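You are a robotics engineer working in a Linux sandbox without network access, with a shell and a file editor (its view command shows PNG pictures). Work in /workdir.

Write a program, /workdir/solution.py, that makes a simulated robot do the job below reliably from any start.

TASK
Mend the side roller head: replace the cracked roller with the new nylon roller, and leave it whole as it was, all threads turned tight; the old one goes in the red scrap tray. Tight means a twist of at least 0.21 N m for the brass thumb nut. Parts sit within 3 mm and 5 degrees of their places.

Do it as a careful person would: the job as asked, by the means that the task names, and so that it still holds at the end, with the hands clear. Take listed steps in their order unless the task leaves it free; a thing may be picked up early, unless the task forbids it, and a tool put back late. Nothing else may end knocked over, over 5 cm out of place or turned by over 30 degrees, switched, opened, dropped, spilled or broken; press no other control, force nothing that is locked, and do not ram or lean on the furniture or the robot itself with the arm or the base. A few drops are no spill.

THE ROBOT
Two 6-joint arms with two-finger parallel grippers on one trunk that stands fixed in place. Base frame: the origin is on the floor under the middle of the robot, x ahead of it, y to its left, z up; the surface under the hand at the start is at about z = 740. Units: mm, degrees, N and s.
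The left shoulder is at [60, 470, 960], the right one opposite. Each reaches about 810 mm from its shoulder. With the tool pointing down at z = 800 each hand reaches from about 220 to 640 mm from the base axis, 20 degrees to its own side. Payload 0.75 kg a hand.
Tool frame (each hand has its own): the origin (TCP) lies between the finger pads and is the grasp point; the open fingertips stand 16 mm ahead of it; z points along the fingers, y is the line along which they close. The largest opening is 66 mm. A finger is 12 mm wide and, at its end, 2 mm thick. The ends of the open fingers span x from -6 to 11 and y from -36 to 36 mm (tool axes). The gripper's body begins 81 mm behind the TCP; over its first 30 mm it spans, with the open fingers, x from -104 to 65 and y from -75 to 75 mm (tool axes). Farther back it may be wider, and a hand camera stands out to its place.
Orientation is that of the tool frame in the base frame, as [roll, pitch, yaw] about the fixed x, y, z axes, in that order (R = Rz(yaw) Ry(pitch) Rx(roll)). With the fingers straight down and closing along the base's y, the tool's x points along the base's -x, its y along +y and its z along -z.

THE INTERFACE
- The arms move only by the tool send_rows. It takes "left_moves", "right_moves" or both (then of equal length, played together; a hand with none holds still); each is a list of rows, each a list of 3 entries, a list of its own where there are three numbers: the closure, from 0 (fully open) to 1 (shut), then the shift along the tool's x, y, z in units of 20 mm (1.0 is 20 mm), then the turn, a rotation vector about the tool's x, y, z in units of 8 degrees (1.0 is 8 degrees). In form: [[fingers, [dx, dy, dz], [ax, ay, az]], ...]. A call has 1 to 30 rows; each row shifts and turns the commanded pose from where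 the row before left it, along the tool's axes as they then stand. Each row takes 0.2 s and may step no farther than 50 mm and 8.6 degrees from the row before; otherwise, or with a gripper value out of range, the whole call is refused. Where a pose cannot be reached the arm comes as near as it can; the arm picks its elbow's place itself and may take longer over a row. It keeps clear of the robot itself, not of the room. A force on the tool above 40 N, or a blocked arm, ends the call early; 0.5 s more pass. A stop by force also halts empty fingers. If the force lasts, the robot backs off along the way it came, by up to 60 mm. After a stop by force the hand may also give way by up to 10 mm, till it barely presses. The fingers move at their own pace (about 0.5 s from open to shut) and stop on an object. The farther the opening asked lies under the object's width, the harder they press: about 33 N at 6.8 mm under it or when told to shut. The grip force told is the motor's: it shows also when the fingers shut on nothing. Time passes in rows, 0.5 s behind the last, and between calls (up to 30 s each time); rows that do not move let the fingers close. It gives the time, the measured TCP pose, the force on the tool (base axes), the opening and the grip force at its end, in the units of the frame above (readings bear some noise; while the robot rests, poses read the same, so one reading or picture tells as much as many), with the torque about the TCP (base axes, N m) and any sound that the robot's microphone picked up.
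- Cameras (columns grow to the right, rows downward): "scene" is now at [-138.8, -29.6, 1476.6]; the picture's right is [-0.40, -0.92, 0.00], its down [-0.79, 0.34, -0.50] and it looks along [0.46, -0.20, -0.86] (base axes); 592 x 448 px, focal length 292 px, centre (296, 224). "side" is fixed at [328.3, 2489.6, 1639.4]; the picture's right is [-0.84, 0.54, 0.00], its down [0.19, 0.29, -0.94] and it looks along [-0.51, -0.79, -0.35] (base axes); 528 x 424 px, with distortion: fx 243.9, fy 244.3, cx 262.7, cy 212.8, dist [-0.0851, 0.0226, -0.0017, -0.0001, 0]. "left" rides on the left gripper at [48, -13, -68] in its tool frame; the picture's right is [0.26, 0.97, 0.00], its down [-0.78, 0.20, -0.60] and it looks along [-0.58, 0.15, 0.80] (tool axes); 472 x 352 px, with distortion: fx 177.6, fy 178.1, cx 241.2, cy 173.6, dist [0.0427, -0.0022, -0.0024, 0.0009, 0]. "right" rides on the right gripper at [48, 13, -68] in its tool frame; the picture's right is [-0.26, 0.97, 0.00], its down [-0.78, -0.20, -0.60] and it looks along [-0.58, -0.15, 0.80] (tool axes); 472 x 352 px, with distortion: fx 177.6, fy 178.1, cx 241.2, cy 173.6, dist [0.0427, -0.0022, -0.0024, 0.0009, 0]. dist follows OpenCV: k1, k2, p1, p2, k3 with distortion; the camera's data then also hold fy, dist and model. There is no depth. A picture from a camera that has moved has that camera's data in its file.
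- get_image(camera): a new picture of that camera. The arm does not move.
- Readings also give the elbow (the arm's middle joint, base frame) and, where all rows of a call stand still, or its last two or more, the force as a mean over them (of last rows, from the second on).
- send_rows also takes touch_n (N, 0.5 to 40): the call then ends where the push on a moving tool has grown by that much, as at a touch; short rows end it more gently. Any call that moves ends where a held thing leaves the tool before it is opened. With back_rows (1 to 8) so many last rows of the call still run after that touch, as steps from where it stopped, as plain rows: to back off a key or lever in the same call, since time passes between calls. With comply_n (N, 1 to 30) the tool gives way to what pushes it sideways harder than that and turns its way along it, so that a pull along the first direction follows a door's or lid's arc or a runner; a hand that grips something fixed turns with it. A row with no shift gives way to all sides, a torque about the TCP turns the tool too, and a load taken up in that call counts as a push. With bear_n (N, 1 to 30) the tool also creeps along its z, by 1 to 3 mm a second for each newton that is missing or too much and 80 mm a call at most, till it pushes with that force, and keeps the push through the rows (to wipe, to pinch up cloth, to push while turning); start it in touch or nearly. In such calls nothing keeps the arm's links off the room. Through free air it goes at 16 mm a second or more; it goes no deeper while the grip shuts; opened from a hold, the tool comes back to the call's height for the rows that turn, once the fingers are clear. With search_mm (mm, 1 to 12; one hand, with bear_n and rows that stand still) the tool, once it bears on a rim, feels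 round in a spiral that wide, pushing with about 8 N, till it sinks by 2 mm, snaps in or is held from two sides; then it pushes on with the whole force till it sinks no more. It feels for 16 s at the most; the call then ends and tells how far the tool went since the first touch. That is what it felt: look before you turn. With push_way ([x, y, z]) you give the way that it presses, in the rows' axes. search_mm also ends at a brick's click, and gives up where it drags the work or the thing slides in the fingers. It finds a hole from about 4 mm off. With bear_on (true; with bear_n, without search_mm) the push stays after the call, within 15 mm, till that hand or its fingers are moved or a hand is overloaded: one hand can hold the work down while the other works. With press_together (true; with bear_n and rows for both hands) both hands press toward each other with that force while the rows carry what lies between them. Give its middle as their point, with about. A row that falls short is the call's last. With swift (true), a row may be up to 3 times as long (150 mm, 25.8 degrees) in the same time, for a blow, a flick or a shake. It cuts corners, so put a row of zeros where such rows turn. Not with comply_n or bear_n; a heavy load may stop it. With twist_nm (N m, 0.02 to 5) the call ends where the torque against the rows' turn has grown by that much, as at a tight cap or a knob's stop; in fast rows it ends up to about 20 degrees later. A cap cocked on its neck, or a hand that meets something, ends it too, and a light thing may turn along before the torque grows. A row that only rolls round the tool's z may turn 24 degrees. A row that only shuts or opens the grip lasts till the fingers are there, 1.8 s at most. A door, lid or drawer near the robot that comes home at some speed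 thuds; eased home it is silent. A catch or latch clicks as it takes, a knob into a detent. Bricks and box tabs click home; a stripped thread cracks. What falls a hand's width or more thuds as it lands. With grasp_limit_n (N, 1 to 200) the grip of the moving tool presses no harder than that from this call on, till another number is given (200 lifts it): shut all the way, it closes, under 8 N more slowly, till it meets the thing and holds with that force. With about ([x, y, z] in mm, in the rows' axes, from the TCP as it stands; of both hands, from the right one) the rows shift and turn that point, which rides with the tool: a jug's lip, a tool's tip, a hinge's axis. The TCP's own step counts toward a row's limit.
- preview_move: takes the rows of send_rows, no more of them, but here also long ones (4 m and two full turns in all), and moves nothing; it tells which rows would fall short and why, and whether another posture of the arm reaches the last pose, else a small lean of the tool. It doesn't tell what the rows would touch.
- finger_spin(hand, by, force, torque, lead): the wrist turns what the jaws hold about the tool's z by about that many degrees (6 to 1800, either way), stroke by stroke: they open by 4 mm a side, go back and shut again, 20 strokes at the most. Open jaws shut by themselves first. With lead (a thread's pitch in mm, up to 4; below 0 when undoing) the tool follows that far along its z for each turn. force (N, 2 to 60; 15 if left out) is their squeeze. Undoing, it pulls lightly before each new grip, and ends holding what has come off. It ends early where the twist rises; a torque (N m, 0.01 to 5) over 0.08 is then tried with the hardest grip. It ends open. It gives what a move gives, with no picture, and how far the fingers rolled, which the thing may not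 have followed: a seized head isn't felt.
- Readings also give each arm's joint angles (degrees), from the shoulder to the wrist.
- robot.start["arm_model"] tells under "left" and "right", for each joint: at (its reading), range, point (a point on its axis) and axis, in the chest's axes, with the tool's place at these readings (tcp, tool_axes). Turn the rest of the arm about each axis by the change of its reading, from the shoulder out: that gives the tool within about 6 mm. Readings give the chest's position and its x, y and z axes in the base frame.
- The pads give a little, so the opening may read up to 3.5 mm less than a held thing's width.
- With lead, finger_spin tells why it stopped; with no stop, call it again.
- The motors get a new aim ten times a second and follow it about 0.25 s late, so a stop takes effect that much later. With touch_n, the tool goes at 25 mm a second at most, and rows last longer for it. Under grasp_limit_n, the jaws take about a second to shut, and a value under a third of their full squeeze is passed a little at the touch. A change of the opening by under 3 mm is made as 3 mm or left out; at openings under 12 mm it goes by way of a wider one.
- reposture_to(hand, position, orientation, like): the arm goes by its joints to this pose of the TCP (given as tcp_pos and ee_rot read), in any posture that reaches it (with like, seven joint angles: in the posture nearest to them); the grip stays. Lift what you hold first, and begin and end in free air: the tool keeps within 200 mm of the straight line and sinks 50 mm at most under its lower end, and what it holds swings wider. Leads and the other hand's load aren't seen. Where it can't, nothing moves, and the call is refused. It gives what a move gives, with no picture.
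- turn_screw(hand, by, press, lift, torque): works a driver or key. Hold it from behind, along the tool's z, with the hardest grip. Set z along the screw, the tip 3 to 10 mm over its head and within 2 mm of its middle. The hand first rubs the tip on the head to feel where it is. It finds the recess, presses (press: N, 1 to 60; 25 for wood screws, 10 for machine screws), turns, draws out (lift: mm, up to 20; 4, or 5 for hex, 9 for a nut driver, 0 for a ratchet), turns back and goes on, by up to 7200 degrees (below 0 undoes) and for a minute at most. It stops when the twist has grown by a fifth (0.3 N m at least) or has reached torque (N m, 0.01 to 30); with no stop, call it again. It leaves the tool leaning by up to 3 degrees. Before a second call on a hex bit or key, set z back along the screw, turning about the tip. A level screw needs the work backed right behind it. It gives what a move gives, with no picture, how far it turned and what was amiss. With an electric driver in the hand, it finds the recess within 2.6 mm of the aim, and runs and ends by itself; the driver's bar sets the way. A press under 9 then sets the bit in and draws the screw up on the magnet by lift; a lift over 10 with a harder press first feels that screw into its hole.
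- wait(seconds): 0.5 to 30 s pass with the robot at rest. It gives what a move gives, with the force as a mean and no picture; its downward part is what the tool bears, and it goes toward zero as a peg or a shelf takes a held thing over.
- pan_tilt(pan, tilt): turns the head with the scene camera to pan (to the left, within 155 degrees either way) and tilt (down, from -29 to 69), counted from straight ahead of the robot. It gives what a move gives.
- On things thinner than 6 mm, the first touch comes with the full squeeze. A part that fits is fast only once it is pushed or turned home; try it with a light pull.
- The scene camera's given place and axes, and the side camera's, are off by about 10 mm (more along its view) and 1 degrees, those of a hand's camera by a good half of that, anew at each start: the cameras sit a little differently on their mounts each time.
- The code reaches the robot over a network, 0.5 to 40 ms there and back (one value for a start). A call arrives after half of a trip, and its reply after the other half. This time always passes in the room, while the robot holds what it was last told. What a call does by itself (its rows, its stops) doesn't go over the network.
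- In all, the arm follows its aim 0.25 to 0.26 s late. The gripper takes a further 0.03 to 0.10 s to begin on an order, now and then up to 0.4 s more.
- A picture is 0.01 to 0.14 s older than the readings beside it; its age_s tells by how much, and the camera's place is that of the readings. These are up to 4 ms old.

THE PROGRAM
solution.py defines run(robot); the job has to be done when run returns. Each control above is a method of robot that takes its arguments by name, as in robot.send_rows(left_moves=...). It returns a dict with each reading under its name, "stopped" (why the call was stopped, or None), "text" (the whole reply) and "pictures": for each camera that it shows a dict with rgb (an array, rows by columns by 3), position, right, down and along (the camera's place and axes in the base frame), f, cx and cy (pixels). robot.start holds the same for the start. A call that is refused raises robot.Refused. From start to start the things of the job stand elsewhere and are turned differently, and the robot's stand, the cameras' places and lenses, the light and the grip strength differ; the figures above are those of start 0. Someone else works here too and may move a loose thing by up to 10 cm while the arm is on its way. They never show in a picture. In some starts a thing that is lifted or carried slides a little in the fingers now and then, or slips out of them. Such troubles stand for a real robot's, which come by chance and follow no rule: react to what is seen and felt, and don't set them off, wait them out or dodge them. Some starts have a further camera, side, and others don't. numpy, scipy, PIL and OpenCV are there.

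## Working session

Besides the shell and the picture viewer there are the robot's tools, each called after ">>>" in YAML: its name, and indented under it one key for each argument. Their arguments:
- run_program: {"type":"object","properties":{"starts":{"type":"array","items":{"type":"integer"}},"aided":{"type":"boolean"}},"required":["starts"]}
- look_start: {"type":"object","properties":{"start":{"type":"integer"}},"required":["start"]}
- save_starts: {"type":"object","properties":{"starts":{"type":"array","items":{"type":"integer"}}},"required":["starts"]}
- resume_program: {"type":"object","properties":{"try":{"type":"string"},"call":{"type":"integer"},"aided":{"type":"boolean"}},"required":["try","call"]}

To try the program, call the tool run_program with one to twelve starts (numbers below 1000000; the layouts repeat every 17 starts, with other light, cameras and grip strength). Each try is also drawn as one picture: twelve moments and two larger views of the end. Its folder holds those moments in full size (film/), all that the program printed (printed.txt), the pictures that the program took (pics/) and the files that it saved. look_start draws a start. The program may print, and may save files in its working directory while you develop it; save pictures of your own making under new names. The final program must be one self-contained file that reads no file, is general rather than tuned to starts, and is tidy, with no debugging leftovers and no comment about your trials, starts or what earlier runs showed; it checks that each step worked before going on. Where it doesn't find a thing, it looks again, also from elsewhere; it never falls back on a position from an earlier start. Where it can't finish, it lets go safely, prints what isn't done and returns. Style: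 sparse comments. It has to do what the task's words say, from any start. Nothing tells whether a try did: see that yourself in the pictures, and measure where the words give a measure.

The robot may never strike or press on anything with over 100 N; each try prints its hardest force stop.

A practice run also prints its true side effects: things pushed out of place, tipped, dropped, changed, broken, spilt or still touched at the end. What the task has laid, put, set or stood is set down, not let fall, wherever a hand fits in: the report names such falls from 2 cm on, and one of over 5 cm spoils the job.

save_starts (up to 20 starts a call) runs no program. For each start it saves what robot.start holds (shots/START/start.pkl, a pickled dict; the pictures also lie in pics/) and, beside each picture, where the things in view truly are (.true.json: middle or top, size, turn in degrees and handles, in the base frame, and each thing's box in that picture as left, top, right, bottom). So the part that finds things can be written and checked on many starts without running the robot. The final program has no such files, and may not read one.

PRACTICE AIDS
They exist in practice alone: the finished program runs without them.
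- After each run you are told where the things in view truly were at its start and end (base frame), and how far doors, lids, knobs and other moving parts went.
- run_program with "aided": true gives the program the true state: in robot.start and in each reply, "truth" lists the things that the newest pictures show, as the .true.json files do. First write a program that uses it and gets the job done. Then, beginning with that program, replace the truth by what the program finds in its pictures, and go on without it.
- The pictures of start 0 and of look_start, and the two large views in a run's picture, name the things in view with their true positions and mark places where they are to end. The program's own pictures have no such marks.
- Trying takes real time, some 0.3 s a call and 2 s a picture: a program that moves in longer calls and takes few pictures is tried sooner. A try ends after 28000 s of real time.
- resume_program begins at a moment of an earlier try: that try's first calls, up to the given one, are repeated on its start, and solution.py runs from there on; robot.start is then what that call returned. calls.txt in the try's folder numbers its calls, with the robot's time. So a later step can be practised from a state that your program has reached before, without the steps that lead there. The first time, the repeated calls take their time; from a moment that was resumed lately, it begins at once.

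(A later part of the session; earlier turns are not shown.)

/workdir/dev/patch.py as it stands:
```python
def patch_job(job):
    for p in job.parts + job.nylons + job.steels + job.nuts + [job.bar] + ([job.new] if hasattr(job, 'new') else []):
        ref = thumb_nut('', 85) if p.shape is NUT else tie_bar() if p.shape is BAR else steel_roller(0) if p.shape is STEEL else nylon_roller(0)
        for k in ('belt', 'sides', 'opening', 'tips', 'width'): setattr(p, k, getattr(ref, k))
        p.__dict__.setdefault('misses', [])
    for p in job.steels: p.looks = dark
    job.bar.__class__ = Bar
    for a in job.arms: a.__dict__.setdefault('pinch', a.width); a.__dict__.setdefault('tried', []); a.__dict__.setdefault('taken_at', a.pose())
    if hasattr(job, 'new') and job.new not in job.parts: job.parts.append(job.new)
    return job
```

```bash
cd /workdir; cat src/c_arm.py
```

```text
# ---------------------------------------------------------------- arms

JOINTS = [0, 1, 3, 4, 5, 6]
FRICTION = np.array([.08, .5, .2, .1, .1, .1])
OFFSETS = (1.2, 1.5, 2.5, 3, 3, 2)
WOBBLE = (.7, .7, .7, .2, .2, .15)
SPAN = 594.
PLAY = spread(*np.ones(6), *np.zeros(12))
STILL = np.zeros(6)


def pointing(lean):
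    """The tool's turn in an upright frame: down, with its back leaning toward that frame's x."""
    return frame(rot([0, lean, 0]) @ rot([180, 0, 0]))


def lean_in(held):
    """The tool's lean in the frame of a part that has this pose in the tool."""
    return np.degrees(np.arctan2(-held[0, 2], -held[2, 2]))


class Arm:
    """One arm. Poses that go in and out are those of the true tool, in the head's frame."""

    def __init__(self, robot, side):
        self.robot, self.side = robot, side
        start, model = robot.start, robot.start['arm_model'][side]
        self.chest = from_axes(start['chest axes'], start['chest position'])
        self.axes = unit(np.array(model['axis'])[JOINTS])
        self.points, self.zero, self.limits = (np.array(model[k])[JOINTS] for k in ('point', 'at', 'range'))
        self.tool = from_axes(model['tool_axes'], model['tcp'])
        self.closure, self.lag = 0., np.zeros(6)
        self.load = self.held = self.pinch = self.taken_at = self.tried = None
        self.head, self.errors = shift(z=BENCH_Z), np.zeros(12)
        self.cov = spread(*OFFSETS, *WOBBLE, 1e-3, 1e-3, 3, .3, .3, 1e-3)
        self.note(start)
        self.seen_at = self.q
        self.given = self.mount = inv(self.kinematics(self.q)[0]) @ View(start['pictures'][side], 0).read

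    def note(self, reply):
        self.reply, side = reply, self.side
        r, p, y = reply[side + '_ee_rot']
        read = frame(rot([0, 0, y]) @ rot([0, p, 0]) @ rot([r, 0, 0]), reply[side + '_tcp_pos'])
        self.q = self.solve(read, np.array(reply[side + '_joint angles'])[JOINTS])
        self.width = reply[side + '_width']

    def kinematics(self, q):
        T, axes, points = self.chest, [], []
        for axis, point, angle in zip(self.axes, self.points, q - self.zero):
            axes.append(T[:3, :3] @ axis)
            points.append(apply(T, point))
            T = T @ turn_about(point, axis * angle)
        T, axes = T @ self.tool, np.array(axes)
        return T, np.vstack([np.radians(np.cross(axes, T[:3, 3] - points)).T, axes.T])

    def solve(self, goal, q):
        for _ in range(30):
            T, J = self.kinematics(q)
            d = gap(T, goal)
            if abs(d).max() < .005:
                break
            step = np.linalg.solve(J.T @ J + 1e-4 * np.eye(6), J.T @ d)
            q = q + step / max(1, abs(step).max() / 15)
        return q

    def pose(self, q=None, errors=None):
        errors = self.errors if errors is None else errors
        return inv(self.head) @ nudge(self.kinematics((self.q if q is None else q) + errors[:6])[0], errors[6:])

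    def joints(self, pose, near):
        q = self.solve(nudge(self.head @ pose, -self.errors[6:]), near + self.errors[:6]) - self.errors[:6]
        inside = (q > self.limits[:, 0]).all() and (q < self.limits[:, 1]).all()
        if not inside or abs(gap(self.pose(q), pose)).max() > .5:
            raise Failed(f'the {self.side} arm does not reach {pose[:3, 3].round()}')
        return q

    def shoulder(self):
        return apply(inv(self.head) @ self.chest, self.points[1])

    def stretch(self, pose):
        wrist = apply(inv(self.tool), self.points[4])
        return np.linalg.norm(apply(pose, wrist) - self.shoulder())

    def suits(self, pose):
        """Whether the arm takes the pose with its elbow and wrist well bent and no joint near its stop."""
        if not 265 < self.stretch(pose) <= SPAN:
            return False
        try:
            q = self.joints(pose, self.zero * [1, 1, 1, 0, 1, 0])
        except Failed:
            return False
        return q[1] < 65 and abs(q[3]) < 95 and 25 < q[4] < 118 and abs(q[5]) < 160

    def within_reach(self, pose):
        """The pose, shifted toward the shoulder or away from it as far as the arm's length demands."""
        step = 3 * unit((self.shoulder() - pose[:3, 3])[:2])
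        for _ in range(150):
            stretch = self.stretch(pose)
            if 255 < stretch < SPAN - 5:
                break
            pose = shift(*step * np.sign(stretch - 400)) @ pose
        return pose

    def facing(self, point):
        """An upright frame at the point whose x axis points to the shoulder."""
        return shift(*point) @ yawed(bearing(self.shoulder() - point))

    def vantage(self, point, distance, lean=20):
        return self.within_reach(self.facing(point) @ pointing(lean) @ shift(z=-distance))

    def lean_for(self, part, pose, height):
        """The least lean with which the arm holds the part at that height over the pose."""
        above = shift(z=height - pose[2, 3]) @ pose
        return next((lean for lean in range(46) if self.stretch(above @ part.grasp(lean)) <= SPAN), 90)

    # ---- seeing

    def look(self):
        view = View(self.robot.get_image(camera=self.side)['pictures'][self.side], self.width)
        view.q = self.q = self.solve(view.read @ inv(self.given), self.q)
        view.hide_fingers(self.mount)
        return view

    def camera(self, view, errors=None):
        return self.pose(view.q, errors) @ self.mount

    def expect(self, view):
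        """Let the local part of the error model fade; give the head's pose in the camera and its slopes."""
        keep = np.exp(-np.linalg.norm((view.q - self.seen_at) / (12, 12, 20, 30, 30, 80)))
        fade = np.r_[np.ones(6), np.full(6, keep), np.ones(6)]
        self.errors, self.cov, self.seen_at = self.errors * fade[:12], self.cov * np.outer(fade, fade), view.q
        self.cov[6:12, 6:12] += spread(*WOBBLE) * (1 - keep ** 2 * .9)
        camera = self.camera(view)
        A = [untwist(camera @ inv(self.camera(view, self.errors + d))) * 100 for d in np.eye(12) / 100]
        return inv(camera), np.c_[np.array(A).T, np.eye(6)]

    def learn(self, x, cov, A):
        """Take in that the head shows twisted by x from where it was expected, with covariance cov."""
        S = A @ self.cov @ A.T
        gain = self.cov @ A.T @ np.linalg.inv(S)
        step = gain @ x
        self.errors, self.head = self.errors + step[:12], self.head @ twist(step[12:])
        self.cov = self.cov - gain @ (S - cov) @ gain.T

    def anchor(self, view, T):
        """Take the head to stand where this picture has it, at pose T in the camera."""
        found = upright(self.camera(view) @ T)
        self.head = self.head @ shift(z=-found[2, 3]) @ found
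        self.cov[12:, 12:] += spread(40, 40, 0, 0, 0, 10)
        expected, A = self.expect(view)
        self.learn(untwist(inv(expected) @ T), spread(2, 2, 3, .7, .7, .5), A)

    # ---- moving

    def rows(self, rows, **options):
        """Send rows of (shift, turn) in the tool's axes. True if the move was stopped early."""
        moves = [[self.closure, (np.array(d[:3]) / 20).tolist(), (np.array(d[3:]) / 8).tolist()] for d in rows]
        for i in range(0, len(moves), 30):
            self.note(self.robot.send_rows(**{self.side + '_moves': moves[i:i + 30]}, **options))
            stopped = ''.join(str(why or '') for key, why in self.reply.items() if key.startswith('stopped'))
            if stopped:
                self.lag = np.zeros(6)
            if 'left the tool' in stopped or self.load and self.width < self.pinch - 7:
                raise Failed(f'a part has slipped in the {self.side} hand')
            if stopped:
                return True
        return False

    def steps(self, aims):
        """The rows that lead from the first set of joint angles through the others."""
        poses, rows = [self.kinematics(q)[0] for q in aims], []
        for before, after in zip(poses, poses[1:]):
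            d = untwist(inv(before) @ after)
            n = int(max(np.linalg.norm(d[:3]) / 49, np.linalg.norm(d[3:]) / 8.5)) + 1
            rows += [np.r_[d[:3] @ rot(d[3:] * i / n), d[3:]] / n for i in range(n)]
        return rows

    def follow(self, poses, lead=5, origin=None, first=(), **options):
        """Run through the poses, one a row, leading each joint by its friction. True if stopped early.

        With an origin the rows count from there and take no notice of the readings."""
        q, lag = self.q if origin is None else self.joints(origin, self.q), self.lag
        aims = [q + lag]
        for pose in poses:
            before, q = q, self.joints(pose, q)
            lag = np.clip(lag + (q - before) * lead, -FRICTION, FRICTION)
            aims.append(q + lag)
        if self.rows(list(first) + self.steps(aims), **options):
            return True
        behind = aims[-1] - self.q
        behind[1] += (behind[2] - lag[2]) / 2
        stuck = (abs(aims[-1] - aims[0]) < 3 * FRICTION) & (origin is None)
        self.lag = np.where(stuck, np.clip(behind, -FRICTION, FRICTION), lag)
        return False

    def split(self, pose):
        """Position, lean and roll of a pose. The roll counts from where the wrist is in the middle of its range."""
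        lean = unit(np.cross(pose[:3, 2], UP)) * tilt(pose @ pointing(0))
        ahead = bearing(self.shoulder() - pose[:3, 3]) % 360
        return np.r_[pose[:3, 3], lean[:2], ahead + wrapped(bearing(rot(-lean) @ pose[:3, 0]) - ahead)]

    def between(self, start, goal, step):
        """Poses in even steps from the start to the goal, both included."""
        a, b = self.split(start), self.split(goal)
        n = int(max(np.linalg.norm((b - a)[:3]) / step, np.linalg.norm((b - a)[3:]) / 7)) + 1
        return [frame(rot([*c[3:5], 0]), c[:3]) @ yawed(c[5]) @ pointing(0) for c in np.linspace(a, b, n + 1)]

    def go(self, *goals, step=25., **options):
        """Move through the goals; the hand leans a little for one that lies just too far. True if stopped early."""
        poses = [self.pose()]
        for goal in goals:
            while SPAN + 8 < self.stretch(goal) < SPAN + 35:
                goal = turn_about(apply(goal, [0, 0, 10]), self.facing(goal[:3, 3])[:3, 1] / 2) @ goal
            poses += self.between(poses[-1], goal, step)[1:]
        return self.follow(poses[1:], **options)

    def tip(self):
        return self.held if self.load else shift(z=16)

    def fine_rates(self, q):
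        """Elbow and wrist rates for a unit shift of the tip along x, y and z and a unit turn about the vertical."""
        here = self.pose(q) @ self.tip()
        J = np.array([gap(here, self.pose(q + d) @ self.tip()) * 100 for d in np.eye(6)[2:] / 100]).T
        return np.vstack([np.zeros((2, 4)), np.linalg.inv(J[[0, 1, 2, 5]])])

    def above(self, goal, height):
        """The pose from which a glide ends at the goal with the tool as it should stand."""
        q = self.joints(goal, self.q)
        for _ in range(4):
            q = q + self.fine_rates(q)[:, 2] * height / 4
        return self.pose(q)

    def miss(self, goal):
        return gap(self.pose() @ self.tip(), goal @ self.tip())[[0, 1, 2, 5]]

    def trim(self, way):
        """Shift the tip a little along x, y and z and turn it about the vertical. True if stopped early.

        Waist and shoulder stick the most, so they keep still: the elbow lowers the hand, the wrist aims it."""
        step = self.fine_rates(self.q) @ way
        return self.rows(self.steps([self.q + self.lag + step * share for share in (0, .4, 1)]))

    def glide(self, goal, short=0.):
        """Come down to the goal, or to so much above it. False if something is in the way."""
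        for _ in range(16):
            x, y, z, yaw = self.miss(goal)
            if (-z < short + 1.2 or self.trim([.7 * x, .7 * y, np.clip(z + short, -5, -2), .7 * yaw])
                    or self.reply[self.side + '_ft_force'][2] > 14):
                break
        return -self.miss(goal)[2] < short + 3

    def grip(self, width):
        self.closure = float(np.clip(1 - width / 66, 0, 1))
        self.rows([STILL] * 2)
        return self.width

    def take_on(self, part, held):
        """Count the part as the load. The jaws have centred it and set it square."""
        self.load, self.held = part, shift(held[0, 3], 0, held[2, 3]) @ inv(pointing(lean_in(held)))
        self.pinch, self.taken_at, self.tried, part.on_head = self.width, self.pose(), [], False

    def pinches(self):
        return self.width > 66 * (1 - self.closure) + 4

    def holds(self, part):
        return part.width - 6 < self.width < 2 * part.shape.hi[1] + 5

    def twist_felt(self):
        return -self.kinematics(self.q)[0][:3, 2] @ self.reply[self.side + '_moment']
```

```bash
cd /workdir; ls runs/085_start177; ls runs/085_start177/pics | grep png | tr '\n' ' '; sed -n 225,330p runs/085_start177/calls.txt | cut -c1-200; cat dev/pz.py; ls dev; cat mk.sh
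```

```text
calls.txt
film
film.png
pics
printed.txt
solution.py
000_left.png 000_right.png 000_scene.png 000_side.png 004_left.png 006_left.png 011_right.png 013_right.png 015_right.png 018_right.png 020_right.png 024_left.png 027_left.png 031_right.png 033_right.png 036_right.png 042_left.png 044_left.png 130_left.png 139_right.png 141_right.png 175_right.png 183_right.png 185_right.png 194_right.png 197_right.png 204_right.png 206_right.png 217_right.png 219_right.png 225_right.png 229_right.png 231_right.png 240_right.png 242_right.png 249_right.png 251_right.png 254_right.png 259_right.png 261_right.png 263_right.png 276_right.png 278_right.png 281_right.png 286_right.png 289_right.png 291_right.png 304_right.png 306_right.png 309_right.png 315_right.png 317_right.png 319_right.png 321_right.png 323_right.png 325_right.png 327_right.png 329_right.png 331_right.png 334_right.png 341_right.png 343_right.png 345_right.png 348_right.png 353_right.png 355_right.png 357_right.png 359_right.png 362_right.png 364_right.png 366_right.png 368_right.png 370_right.png 373_right.png 379_right.png 381_right.png 383_right.png 386_right.png 392_right.png 394_right.png 396_right.png 398_right.png 400_right.png 402_right.png 404_right.png 406_right.png 408_right.png 411_right.png 418_right.png 420_right.png 422_right.png 425_right.png 430_right.png 432_right.png 434_right.png 436_right.png 438_right.png 440_right.png 442_right.png 444_right.png 446_right.png 450_right.png 456_right.png 458_right.png 460_right.png 463_right.png 468_right.png 470_right.png 472_right.png 474_right.png 476_right.png 478_right.png 481_right.png 483_right.png 485_right.png 488_right.png 494_right.png 496_right.png 498_right.png 501_right.png 506_right.png 509_right.png 511_right.png 513_right.png 515_right.png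 517_right.png 519_right.png 521_right.png 523_right.png 526_right.png 532_right.png 534_right.png 536_right.png 539_right.png 544_right.png 547_right.png 549_right.png 551_right.png 553_right.png 555_right.png 557_right.png 559_right.png 561_right.png 564_right.png 570_right.png 572_right.png 574_right.png 577_right.png 582_right.png 585_right.png 587_right.png 589_right.png 591_right.png 593_right.png 595_right.png 597_right.png 599_right.png 602_right.png 225 492.9 s send_rows
226 493.8 s send_rows
227 494.7 s send_rows
228 495.6 s send_rows
229 496.8 s send_rows
230 497.7 s send_rows
231 503.1 s send_rows
232 504.2 s send_rows
233 506.6 s send_rows
234 508.6 s send_rows
235 508.6 s get_image
236 511.7 s send_rows
237 511.7 s get_image
238 514.9 s send_rows
239 515.8 s send_rows
240 515.8 s get_image
241 517.1 s send_rows
242 518.6 s send_rows
243 519.7 s send_rows
244 521.0 s send_rows
245 521.0 s get_image
246 524.7 s send_rows
247 524.7 s get_image
248 525.9 s send_rows
249 525.9 s get_image
250 526.9 s send_rows
251 527.8 s send_rows
252 528.7 s send_rows
253 529.6 s send_rows
254 530.6 s send_rows
255 532.6 s send_rows
256 533.6 s send_rows
257 535.3 s send_rows
258 537.3 s send_rows
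259 538.4 s send_rows
260 540.4 s send_rows
261 542.3 s send_rows
262 542.3 s get_image
263 545.9 s send_rows
264 545.9 s get_image
265 550.7 s send_rows
266 551.8 s send_rows
267 551.8 s get_image
268 553.1 s send_rows
269 554.5 s send_rows
270 555.6 s send_rows
271 556.9 s send_rows
272 556.9 s get_image
273 563.0 s send_rows
274 563.0 s get_image
275 564.2 s send_rows
276 564.2 s get_image
277 565.5 s send_rows
278 565.5 s get_image
279 566.6 s send_rows
280 566.6 s get_image
281 567.8 s send_rows
282 567.9 s get_image
283 568.9 s send_rows
284 568.9 s get_image
285 570.2 s send_rows
286 570.2 s get_image
287 571.3 s send_rows
288 571.3 s get_image
289 572.5 s send_rows
290 578.1 s send_rows
291 578.1 s get_image
292 579.5 s send_rows
293 581.2 s send_rows
294 583.1 s send_rows
295 584.7 s send_rows
296 588.8 s send_rows
297 588.8 s get_image
298 590.3 s send_rows
299 590.3 s get_image
300 593.6 s send_rows
301 593.6 s get_image
302 598.4 s send_rows
303 599.3 s send_rows
304 599.4 s get_image
305 600.7 s send_rows
306 602.0 s send_rows
307 603.1 s send_rows
308 604.5 s send_rows
309 604.5 s get_image
310 610.5 s send_rows
311 610.5 s get_image
312 611.8 s send_rows
313 611.8 s get_image
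314 613.0 s send_rows
315 613.0 s get_image
316 614.1 s send_rows
317 614.1 s get_image
318 615.3 s send_rows
319 615.3 s get_image
320 616.4 s send_rows
321 616.4 s get_image
322 617.6 s send_rows
323 617.6 s get_image
324 618.7 s send_rows
325 618.7 s get_image
326 620.0 s send_rows
327 625.5 s send_rows
328 625.5 s get_image
329 626.9 s send_rows
330 628.6 s send_rows
import sys,glob,cv2,numpy as np
# pz.py cols scale run:call ...
cols=int(sys.argv[1]); sc=float(sys.argv[2]); ims=[]
for a in sys.argv[3:]:
    run,n=a.split(':'); fs=sorted(glob.glob(f'runs/{run}/pics/*.png'),key=lambda f:int(f.split('/')[-1].split('_')[0]))
    f=fs[int(n)] if n.startswith('-') else next(f for f in fs if int(f.split('/')[-1].split('_')[0])>=int(n))
    im=cv2.resize(cv2.imread(f),(int(472*sc),int(352*sc)),interpolation=cv2.INTER_AREA); cv2.putText(im,run[-3:]+' '+f.split('/')[-1][:-4],(4,16),0,.5,(0,255,255),2); ims.append(im)
while len(ims)%cols: ims.append(ims[0]*0)
cv2.imwrite('tmp/sheet.png',np.vstack([np.hstack(ims[i:i+cols]) for i in range(0,len(ims),cols)]))
base0.py
bench.py
cmp.py
common.py
e1.py
e2.py
e3.py
e4.py
e5.py
e6.py
e7.py
e8.py
ed.py
f.sh
flow.py
geo.py
harness.py
lift.py
mkcases.py
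patch.py
probe.py
ps.py
pz.py
r148.py
sheet.py
slips.py
st.sh
stress.py
sum.py
t.sh
trace.py
traydrop.py
vs.py
why.py
x1.py
#!/bin/bash
# mk.sh "run prefixes to resume from" [until]
cd /workdir; cat src/*.py dev/harness.py dev/patch.py dev/trace.py > solution.py
echo "FROM,STEP,CALL0,UNTIL='$1',0,0,${2:-12}" >> solution.py
python -m pyflakes solution.py 2>/dev/null | head; python -c "import ast;ast.parse(open('solution.py').read())"
```

```bash
cd /workdir; R=085_start177; python dev/pz.py 4 0.8 $R:261 $R:263 $R:276 $R:278 $R:281 $R:286 $R:289 $R:291 $R:304 $R:306 $R:309 $R:315 $R:317 $R:319 $R:321 $R:323
```

```text
(no output)
```

View /workdir/tmp/sheet.png

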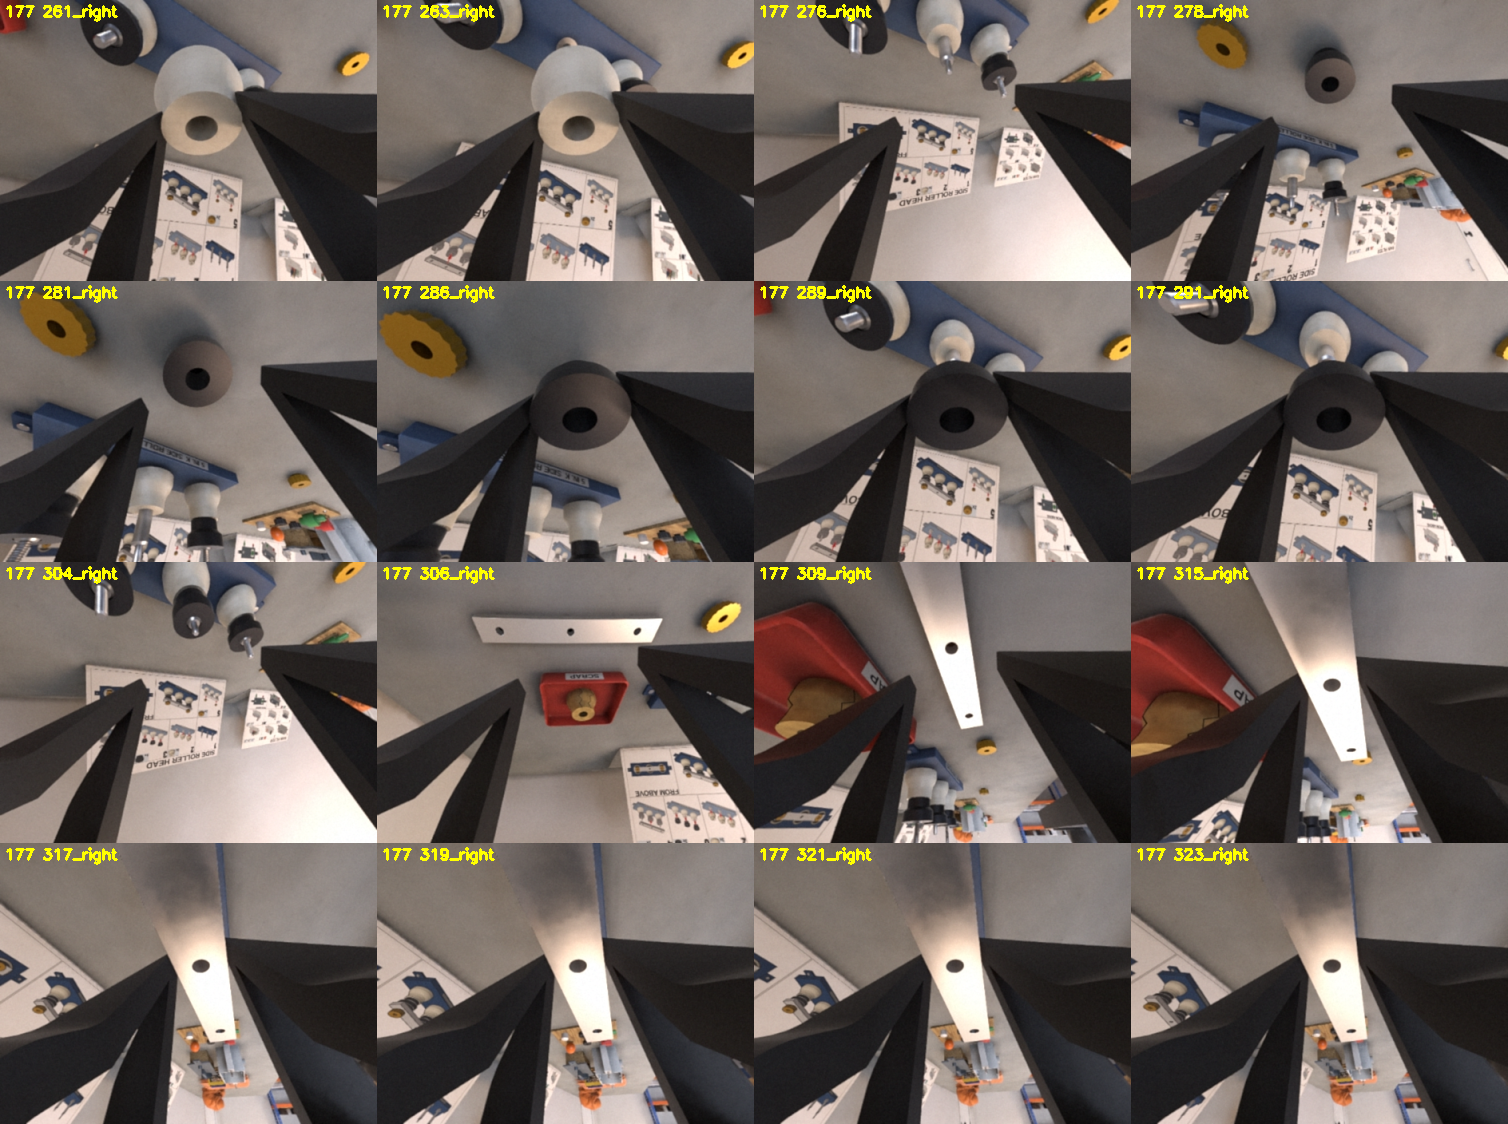

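```bash
cd /workdir; cat src/a_geo.py src/b_see.py | head -420
```

```text
"""Replace the cracked roller of the side roller head.

Units are mm and degrees. Places are kept in the head's frame: its origin lies on the bench under
the middle post, y runs along the row of posts, z points up. The arms read their own pose only
roughly, so each one keeps a model of its errors and corrects it from its hand camera.
"""
from functools import cached_property
from itertools import combinations, product

import cv2
import numpy as np
from scipy.ndimage import map_coordinates

UP = np.array([0., 0., 1.])
BENCH_Z = 740.


class Failed(Exception):
    """A step has not worked."""


# ---------------------------------------------------------------- geometry

def rot(v):
    return cv2.Rodrigues(np.radians(np.array(v, float)))[0]


def rotvec(R):
    s = np.array([R[2, 1] - R[1, 2], R[0, 2] - R[2, 0], R[1, 0] - R[0, 1]]) / 2
    angle = np.arctan2(np.linalg.norm(s), (np.trace(R) - 1) / 2)
    return np.degrees(angle * unit(s) if angle < 3.1 else cv2.Rodrigues(R)[0].ravel())


def frame(R=np.eye(3), p=(0, 0, 0)):
    T = np.eye(4)
    T[:3, :3], T[:3, 3] = R, p
    return T


def shift(x=0., y=0., z=0.):
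    return frame(p=(x, y, z))


def yawed(angle):
    return frame(rot([0, 0, angle]))


def bearing(v):
    return np.degrees(np.arctan2(v[1], v[0]))


def wrapped(angle, period=360):
    return (angle + period / 2) % period - period / 2


def apart(A, B):
    return np.hypot(*(A - B)[:2, 3])


def upright(T):
    return shift(*T[:3, 3]) @ yawed(bearing(T[:, 0]))


def inv(T):
    return frame(T[:3, :3].T, -T[:3, :3].T @ T[:3, 3])


def apply(T, points):
    return np.asarray(points, float) @ T[:3, :3].T + T[:3, 3]


def unit(v):
    return v / np.maximum(np.linalg.norm(v, axis=-1, keepdims=True), 1e-12)


def twist(x):
    return frame(rot(x[3:]), x[:3])


def untwist(T):
    return np.r_[T[:3, 3], rotvec(T[:3, :3])]


def turn_about(point, v):
    R = rot(v)
    return frame(R, point - R @ point)


def gap(A, B):
    """Shift and turn from pose A to pose B, in the axes that both are given in."""
    return np.r_[B[:3, 3] - A[:3, 3], rotvec(B[:3, :3] @ A[:3, :3].T)]


def nudge(T, d):
    return frame(rot(d[3:]) @ T[:3, :3], T[:3, 3] + d[:3])


def from_axes(axes, p):
    U, _, V = np.linalg.svd(np.array(axes, float).T)
    return frame(U @ V, p)


def tilt(T):
    return np.degrees(np.arccos(np.clip(T[2, 2], -1, 1)))


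def spread(*sigmas):
    return np.diag(np.square(np.array(sigmas, float)))


# ---------------------------------------------------------------- shapes

def circle(r, z):
    a = np.linspace(0, 2 * np.pi, int(np.clip(np.pi * r, 20, 72)), endpoint=False)
    return np.c_[r * np.cos(a), r * np.sin(a), z + 0 * a], np.c_[-np.sin(a), np.cos(a), 0 * a]


class Box:
    def __init__(self, lo, hi, holes=()):
        self.lo, self.hi, self.holes = np.array(lo, float), np.array(hi, float), holes
        self.profile = np.array([(hi[0], lo[2]), (hi[0], hi[2])], float)

    def outline(self, eye):
        """Points and tangents of the edges that face the eye."""
        points, tangents = [], []
        for x, r in self.holes:
            p, t = circle(r, self.hi[2] * (eye[2] > 0))
            points.append(p + [x, 0, 0])
            tangents.append(t)
        for a in range(3):
            b, c = (a + 1) % 3, (a + 2) % 3
            n = max(1, int((self.hi[a] - self.lo[a]) / 3))
            for pb, sb in ((self.lo[b], -1), (self.hi[b], 1)):
                for pc, sc in ((self.lo[c], -1), (self.hi[c], 1)):
                    if (eye[b] - pb) * sb > 0 or (eye[c] - pc) * sc > 0:
                        p = np.empty((n, 3))
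                        p[:, a] = self.lo[a] + (np.arange(n) + .5) / n * (self.hi[a] - self.lo[a])
                        p[:, b], p[:, c] = pb, pc
                        points.append(p)
                        tangents.append(np.tile(np.eye(3)[a], (n, 1)))
        return np.vstack(points), np.vstack(tangents)

    def hit(self, eye, rays, shrink):
        """Distance at which each ray enters the shape."""
        rays = np.where(abs(rays) < 1e-9, 1e-9, rays)
        a, b = (self.lo + shrink - eye) / rays, (self.hi - shrink - eye) / rays
        near, far = np.minimum(a, b).max(1), np.maximum(a, b).min(1)
        return np.where((near < far) & (near > 0), near, np.inf)

    def distance(self, points):
        return np.linalg.norm(points - np.clip(points, self.lo, self.hi), axis=1)


class Lathe:
    """A turned shape: its profile of (r, z) from the foot up, and the circles that show as edges."""

    def __init__(self, profile, circles):
        self.profile, self.circles = np.array(profile, float), circles
        r, height = self.profile.max(0)
        self.lo, self.hi = np.array([-r, -r, 0]), np.array([r, r, height])
        self.bands = [(a, b) for a, b in zip(self.profile, self.profile[1:]) if b[1] > a[1]]

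    def outline(self, eye):
        parts = [circle(r, z) for r, z in self.circles]
        for (a, b), (c, d) in zip([(np.zeros(2), self.profile[0])] + self.bands, self.bands):
            if np.allclose(b, c) and tuple(b) not in self.circles:
                p, t = circle(*b)
                out = unit(p * [1, 1, 0])
                faces = [((out * e[1] - UP * e[0]) * (eye - p)).sum(1) > 0 for e in (b - a, d - c)]
                parts.append((p[faces[0] != faces[1]], t[faces[0] != faces[1]]))
        far, way = np.hypot(eye[0], eye[1]), np.arctan2(eye[1], eye[0])
        for a, b in self.bands:
            e = unit(b - a)
            cos = (e[1] * a[0] - e[0] * (a[1] - eye[2])) / (e[1] * far + 1e-9)
            if abs(cos) < 1:
                n = max(1, int(np.linalg.norm(b - a) / 2))
                r, z = (a + (np.arange(n)[:, None] + .5) / n * (b - a)).T
                for angle in (way + np.arccos(cos), way - np.arccos(cos)):
                    out = np.array([np.cos(angle), np.sin(angle), 0])
                    parts.append((r[:, None] * out + z[:, None] * UP, np.tile(e[0] * out + e[1] * UP, (n, 1))))
        return np.vstack([p for p, _ in parts]), np.vstack([t for _, t in parts])

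    def hit(self, eye, rays, shrink):
        best = np.full(len(rays), np.inf)
        dz = np.where(abs(rays[:, 2]) < 1e-6, 1e-6, rays[:, 2])
        for a, b in self.bands:
            k = (b[0] - a[0]) / (b[1] - a[1])
            r = a[0] - shrink + k * (eye[2] - a[1])
            ends = [(z - eye[2]) / dz for z in (a[1] + shrink * (k == 0), b[1] - shrink * (k == 0))]
            t0, t1 = np.minimum(*ends), np.maximum(*ends)
            A = rays[:, 0] ** 2 + rays[:, 1] ** 2 - (k * dz) ** 2 + 1e-12
            B = rays[:, :2] @ eye[:2] - r * k * dz
            C = eye[:2] @ eye[:2] - r * r
            root = (-B - np.sqrt(np.maximum(B * B - A * C, 0))) / A
            through_wall = np.where((B * B > A * C) & (root >= t0) & (root <= t1), root, np.inf)
            t = np.where(A * t0 * t0 + 2 * B * t0 + C < 0, t0, through_wall)
            best = np.minimum(best, np.where(t > 0, t, np.inf))
        return best

    def distance(self, points):
        out = np.hypot(points[:, 0], points[:, 1]) - self.hi[0]
        return np.hypot(np.maximum(out, 0), points[:, 2] - np.clip(points[:, 2], 0, self.hi[2]))


def lying(shape, angle):
    """The pose of a shape tipped over by the angle: its middle above the origin, its lowest point at z = 0."""
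    R = rot([0, angle, 0])
    return frame(R, [-R[0, 2] * shape.hi[2] / 2, 0, (shape.profile @ [abs(R[2, 0]), -R[2, 2]]).max()])


def middle(shape, pose):
    return apply(pose, (shape.lo + shape.hi) / 2)


def clearance(points, bodies):
    return min(shape.distance(apply(inv(pose), points)).min() for shape, pose in bodies)


POSTS = {-85: 119, 0: 105, 85: 119}
BASE = Box((-42, -130, 0), (42, 130, 16))
BAR = Box((-110, -14, 0), (110, 14, 12), [(x, 4.6) for x in POSTS])
NUT = Lathe([(7, 0), (7, 5), (14.6, 5), (14.6, 16)], [(4.3, 0), (14.6, 5), (14.6, 16), (4.3, 16)])
STEEL = Lathe([(19.2, 0), (19.2, 16), (22.9, 16), (22.9, 28)], [(8, 0), (19.2, 0), (22.9, 16), (22.9, 28), (8, 28)])
NYLON = Lathe([(28, 0), (28, 12), (26.9, 15), (24.4, 20), (21.8, 25), (20.6, 30), (20, 35), (19.6, 40)],
              [(8, 0), (28, 0), (19.6, 40), (8, 40)])
AXLES = [(Lathe([(14, 16), (14, 24), (7.5, 24), (7.5, 91.5), (6, 93), (4, 93), (4, top - 1.6), (2.8, top - .4)],
                [(14, 24), (2.8, top - .4)]), shift(0, y)) for y, top in POSTS.items()]


# ---------------------------------------------------------------- pictures

def finger_edges(width):
    """The straight edges of both fingers in the tool frame: [finger, edge, end, xyz]."""
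    inner, outer = np.array([-1.65, -.07, 16]), np.array([8.05, 1.99, 16])
    a, b = np.array([-.372, .103, -1]), np.array([.197, .433, -1])
    edges = np.array([(inner + 45 * a, inner + 1.5 * a), ((-.2, -.06, 16), (6.6, 0, 16)),
                      (outer + 1.5 * b, outer + 22 * b)]) + [0, width / 2, 0]
    return np.array([edges * [1, -1, 1], edges])


class View:
    def __init__(self, picture, width):
        self.rgb, self.width = picture['rgb'], width
        self.read = from_axes([picture[k] for k in ('right', 'down', 'along')], picture['position'])
        self.focal = np.array([picture['f'], picture.get('fy', picture['f'])])
        self.centre = np.array([picture['cx'], picture['cy']])
        self.lens = np.array(picture.get('dist', np.zeros(5)), float)
        self.image = cv2.GaussianBlur(self.rgb.astype(np.float32), (0, 0), .7)
        soft = cv2.GaussianBlur(self.image, (0, 0), 1.2)
        self.gx, self.gy = cv2.Sobel(soft, -1, 1, 0) / 8, cv2.Sobel(soft, -1, 0, 1) / 8
        self.size = np.array(self.rgb.shape[1::-1])
        self.hidden = np.zeros(self.rgb.shape[:2], bool)

    def distort(self, x):
        k1, k2, p1, p2, k3 = self.lens
        a, b = x[..., 0], x[..., 1]
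        r2 = np.minimum(a * a + b * b, 6)
        g = 1 + r2 * (k1 + r2 * (k2 + r2 * k3))
        return np.stack([a * g + 2 * p1 * a * b + p2 * (r2 + 2 * a * a),
                         b * g + 2 * p2 * a * b + p1 * (r2 + 2 * b * b)], -1)

    def pixels(self, points):
        return self.distort(points[..., :2] / np.maximum(points[..., 2:], 1e-3)) * self.focal + self.centre

    def rays(self, uv):
        x = goal = (np.asarray(uv, float) - self.centre) / self.focal
        for _ in range(8):
            x = x + goal - self.distort(x)
        return unit(np.concatenate([x, np.ones_like(x[..., :1])], -1))

    def colours(self, uv):
        return np.stack([map_coordinates(self.image[..., c], [uv[..., 1], uv[..., 0]], order=1, mode='nearest')
                         for c in range(3)], -1)

    def index(self, uv):
        u = np.clip(np.round(uv), 0, self.size - 1).astype(int)
        return u[..., 1], u[..., 0]

    def inside(self, uv):
        return ((uv > 3) & (uv < self.size - 4)).all(-1)

    def shows(self, uv):
        return self.inside(uv) & ~self.hidden[self.index(uv)]

    def hide_fingers(self, mount):
        mask = np.zeros(self.hidden.shape, np.uint8)
        t = np.linspace(0, 1, 20)[:, None]
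        for side, ((a1, a0), _, (b0, b1)) in zip((-1, 1), finger_edges(self.width)):
            rim = np.vstack([b0 + (2.6 - 2.675 * t) * (b1 - b0), a0 + (1.735 * t - .035) * (a1 - a0)])
            uv = self.pixels(apply(inv(mount), rim))
            far = [uv[-1] + 3 * (uv[-1] - uv[-6]), [uv[0, 0] + side * 900, 1500], uv[0] + 8 * (uv[0] - uv[6])]
            cv2.fillPoly(mask, [np.clip(np.vstack([uv, far]), -5000, 5000).round().astype(np.int32)], 1)
        self.hidden = cv2.dilate(mask, np.ones((7, 7), np.uint8)) > 0

    def hide_edges(self, uv):
        mask = np.zeros(self.hidden.shape, np.uint8)
        mask[self.index(uv)] = 1
        self.hidden |= cv2.dilate(mask, np.ones((5, 5), np.uint8)) > 0

    def edges_near(self, uv, normals, reach):
        """Offset along each normal to the likeliest edge, and that edge's strength."""
        s = np.arange(-reach - 1.5, reach + 1.51, .5)
        line = self.colours(uv[:, None] + s[:, None] * normals[:, None])
        d, s = np.linalg.norm(line[:, 2:] - line[:, :-2], axis=2), s[2:-2]
        peaks = (d[:, 1:-1] >= d[:, :-2]) & (d[:, 1:-1] > d[:, 2:])
        score = np.where(peaks, np.sqrt(d[:, 1:-1]) * np.exp(-.5 * (s / reach) ** 2), 0)
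        i, j = np.arange(len(uv)), score.argmax(1)
        a, b, c = d[i, j], d[i, j + 1], d[i, j + 2]
        fine = .25 * np.clip((a - c) / np.minimum(a - 2 * b + c, -1e-6), -1, 1)
        return s[j] + fine, np.where(peaks.any(1), b, 0)

    def best_slide(self, uv, normals, reach, patches=None):
        """The shift of an outline, in pixels, that lays it best on the picture's edges, and how well.

        Given patches of the right colour, it has to lie around one of these."""
        steps = np.arange(-reach, reach + 1, 2)
        slides = np.stack(np.meshgrid(steps, steps), -1).reshape(-1, 2)
        keep = slice(None, None, 1 + len(uv) // 150)
        at, nx, ny = self.index(uv[keep] + slides[:, None]), normals[keep, :1], normals[keep, 1:]
        gx, gy = self.gx[at], self.gy[at]
        across, along = np.linalg.norm(gx * nx + gy * ny, axis=2), np.linalg.norm(gx * ny - gy * nx, axis=2)
        score = (np.clip(across - along, 0, 5) * ~self.hidden[at]).mean(1)
        if patches is not None:
            centre = (uv.max(0) + uv.min(0)) / 2
            inner, outer = (patches[self.index(centre + k * (uv[keep] - centre) + slides[:, None])] for k in (.6, 1.4))
            score *= inner.mean(1) * (1 - outer.mean(1) / 2)
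        return slides[score.argmax()], score.max()

    def on_plane(self, T, uv, z):
        """Where the pixels' rays meet the height z of a frame whose pose in the camera is T."""
        eye, rays = inv(T)[:3, 3], self.rays(uv) @ T[:3, :3]
        return eye + rays * (z - eye[2]) / np.minimum(rays[..., 2:], -1e-3)

    def blobs(self, test, least):
        """The pixels of each patch whose colour passes the test, largest first."""
        mask = test(*self.image.transpose(2, 0, 1) + 5) & ~self.hidden
        n, labels, stats, _ = cv2.connectedComponentsWithStats(mask.astype(np.uint8))
        large = sorted((i for i in range(1, n) if stats[i, 4] >= least), key=lambda i: -stats[i, 4])
        return [np.argwhere(labels == i)[:, ::-1] for i in large]

    def patches(self, test):
        """Where the colour, taken against the picture's cast and the brightness around, stands out and passes."""
        cast = np.median(self.image[~self.hidden], 0) + 5
        around = cv2.medianBlur(self.rgb, 71).mean(2, keepdims=True) + 5
        tint = ((self.image + 5) / (cast / cast.mean() * around)).transpose(2, 0, 1)
        return test(*tint) & (abs(tint - 1).max(0) > .1)

    @cached_property
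    def specks(self):
        """The middles of the small spots that are darker than a whole ring around them."""
        light, found = self.image.mean(2) + 10, False
        for r in (3, 5, 8, 13):
            ring = cv2.circle(np.zeros((2 * r + 1, 2 * r + 1), np.uint8), (r, r), r, 1)
            found = found | (cv2.blur(light, (r // 4 * 2 + 1,) * 2) < .88 * cv2.erode(light, ring))
        return cv2.connectedComponentsWithStats((found & ~self.hidden).astype(np.uint8))[3][1:]

    def holes_seen(self, T, covers):
        """For each hole of the bar, at pose T, that is in plain view: whether it shows as a speck."""
        points = apply(T, [(x, 0, BAR.hi[2] * (inv(T)[2, 3] > 0)) for x in POSTS])
        plain = (points[:, 2] > 20) & (abs(unit(points) @ T[:3, 2]) > .3) & self.shows(self.pixels(points))
        points = points[plain & ~covered(points, covers)]
        near = np.linalg.norm(self.pixels(points)[:, None] - self.specks, axis=2).min(1, initial=99)
        return near < 1.5 + 3 * self.focal[0] / points[:, 2]


def silhouette(T, bodies):
    """Points and tangents, in the camera, of the edges that bodies (shape, pose) in frame T show."""
    placed = [(shape, T @ pose) for shape, pose in bodies]
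    lines = [(shape.outline(inv(pose)[:3, 3]), pose) for shape, pose in placed]
    edges = np.vstack([np.c_[apply(pose, p), t @ pose[:3, :3].T] for (p, t), pose in lines])
    return edges[~covered(edges[:, :3], placed)]


def outline(view, T, bodies, covers=()):
    """The bodies' edge points that the picture shows, with their pixels and normals.

    Covers (shape, pose in the camera) only hide."""
    edges = silhouette(T, bodies)
    points = edges[:, :3]
    keep = (points[:, 2] > .45 * np.linalg.norm(points, axis=1)) & view.shows(view.pixels(points))
    points, tangents = np.hsplit(edges[keep & ~covered(points, covers)], 2)
    uv = view.pixels(points)
    t = unit(view.pixels(points + .05 * tangents) - uv)
    return apply(inv(T), points), uv, np.c_[-t[:, 1], t[:, 0]]


def covered(points, placed):
    far, hidden = np.linalg.norm(points, axis=1), np.zeros(len(points), bool)
    for shape, pose in placed:
        hidden |= shape.hit(inv(pose)[:3, 3], unit(points) @ pose[:3, :3], .3) < far - .3
    return hidden


def slopes(view, T, points, normals):
    """How far each edge point moves along its normal for a unit twist of its frame."""
    uv = view.pixels(apply(T, points))
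    return np.stack([((view.pixels(apply(T @ twist(d), points)) - uv) * normals).sum(1) * 100
                     for d in np.eye(6) / 100], 1)


class Fit:
    """A pose fitted to a picture's edges, from a guess T whose own twist has covariance cov."""

    def __init__(self, view, T, cov, bodies, covers=(), slide=0, reaches=(6, 4, 3, 2, 2)):
        self.x, self.T, self.cov, self.quality, self.count = np.zeros(6), T, cov, 0., 0
        self.uv = self.agrees = None
        prior = np.linalg.inv(cov)
        for reach in ((0,) if slide else ()) + reaches:
            points, uv, normals = outline(view, self.T, bodies, covers)
            if len(uv) < 25:
                self.quality = 0.
                return
            if reach:
                offset, strength = view.edges_near(uv, normals, reach)
            else:
                offset, strength = normals @ view.best_slide(uv, normals, slide)[0], np.full(len(uv), 15.)
            J, step, scale = slopes(view, self.T, points, normals), np.zeros(6), reach or 6
            for n in range(8):
                miss = (offset - J @ step) / (scale / (4 if n > 1 else 2)) if reach else 0
                weight = np.clip(strength / 15, 0, 1) / (1 + miss ** 2) ** 2 / (scale / 2) ** 2
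```

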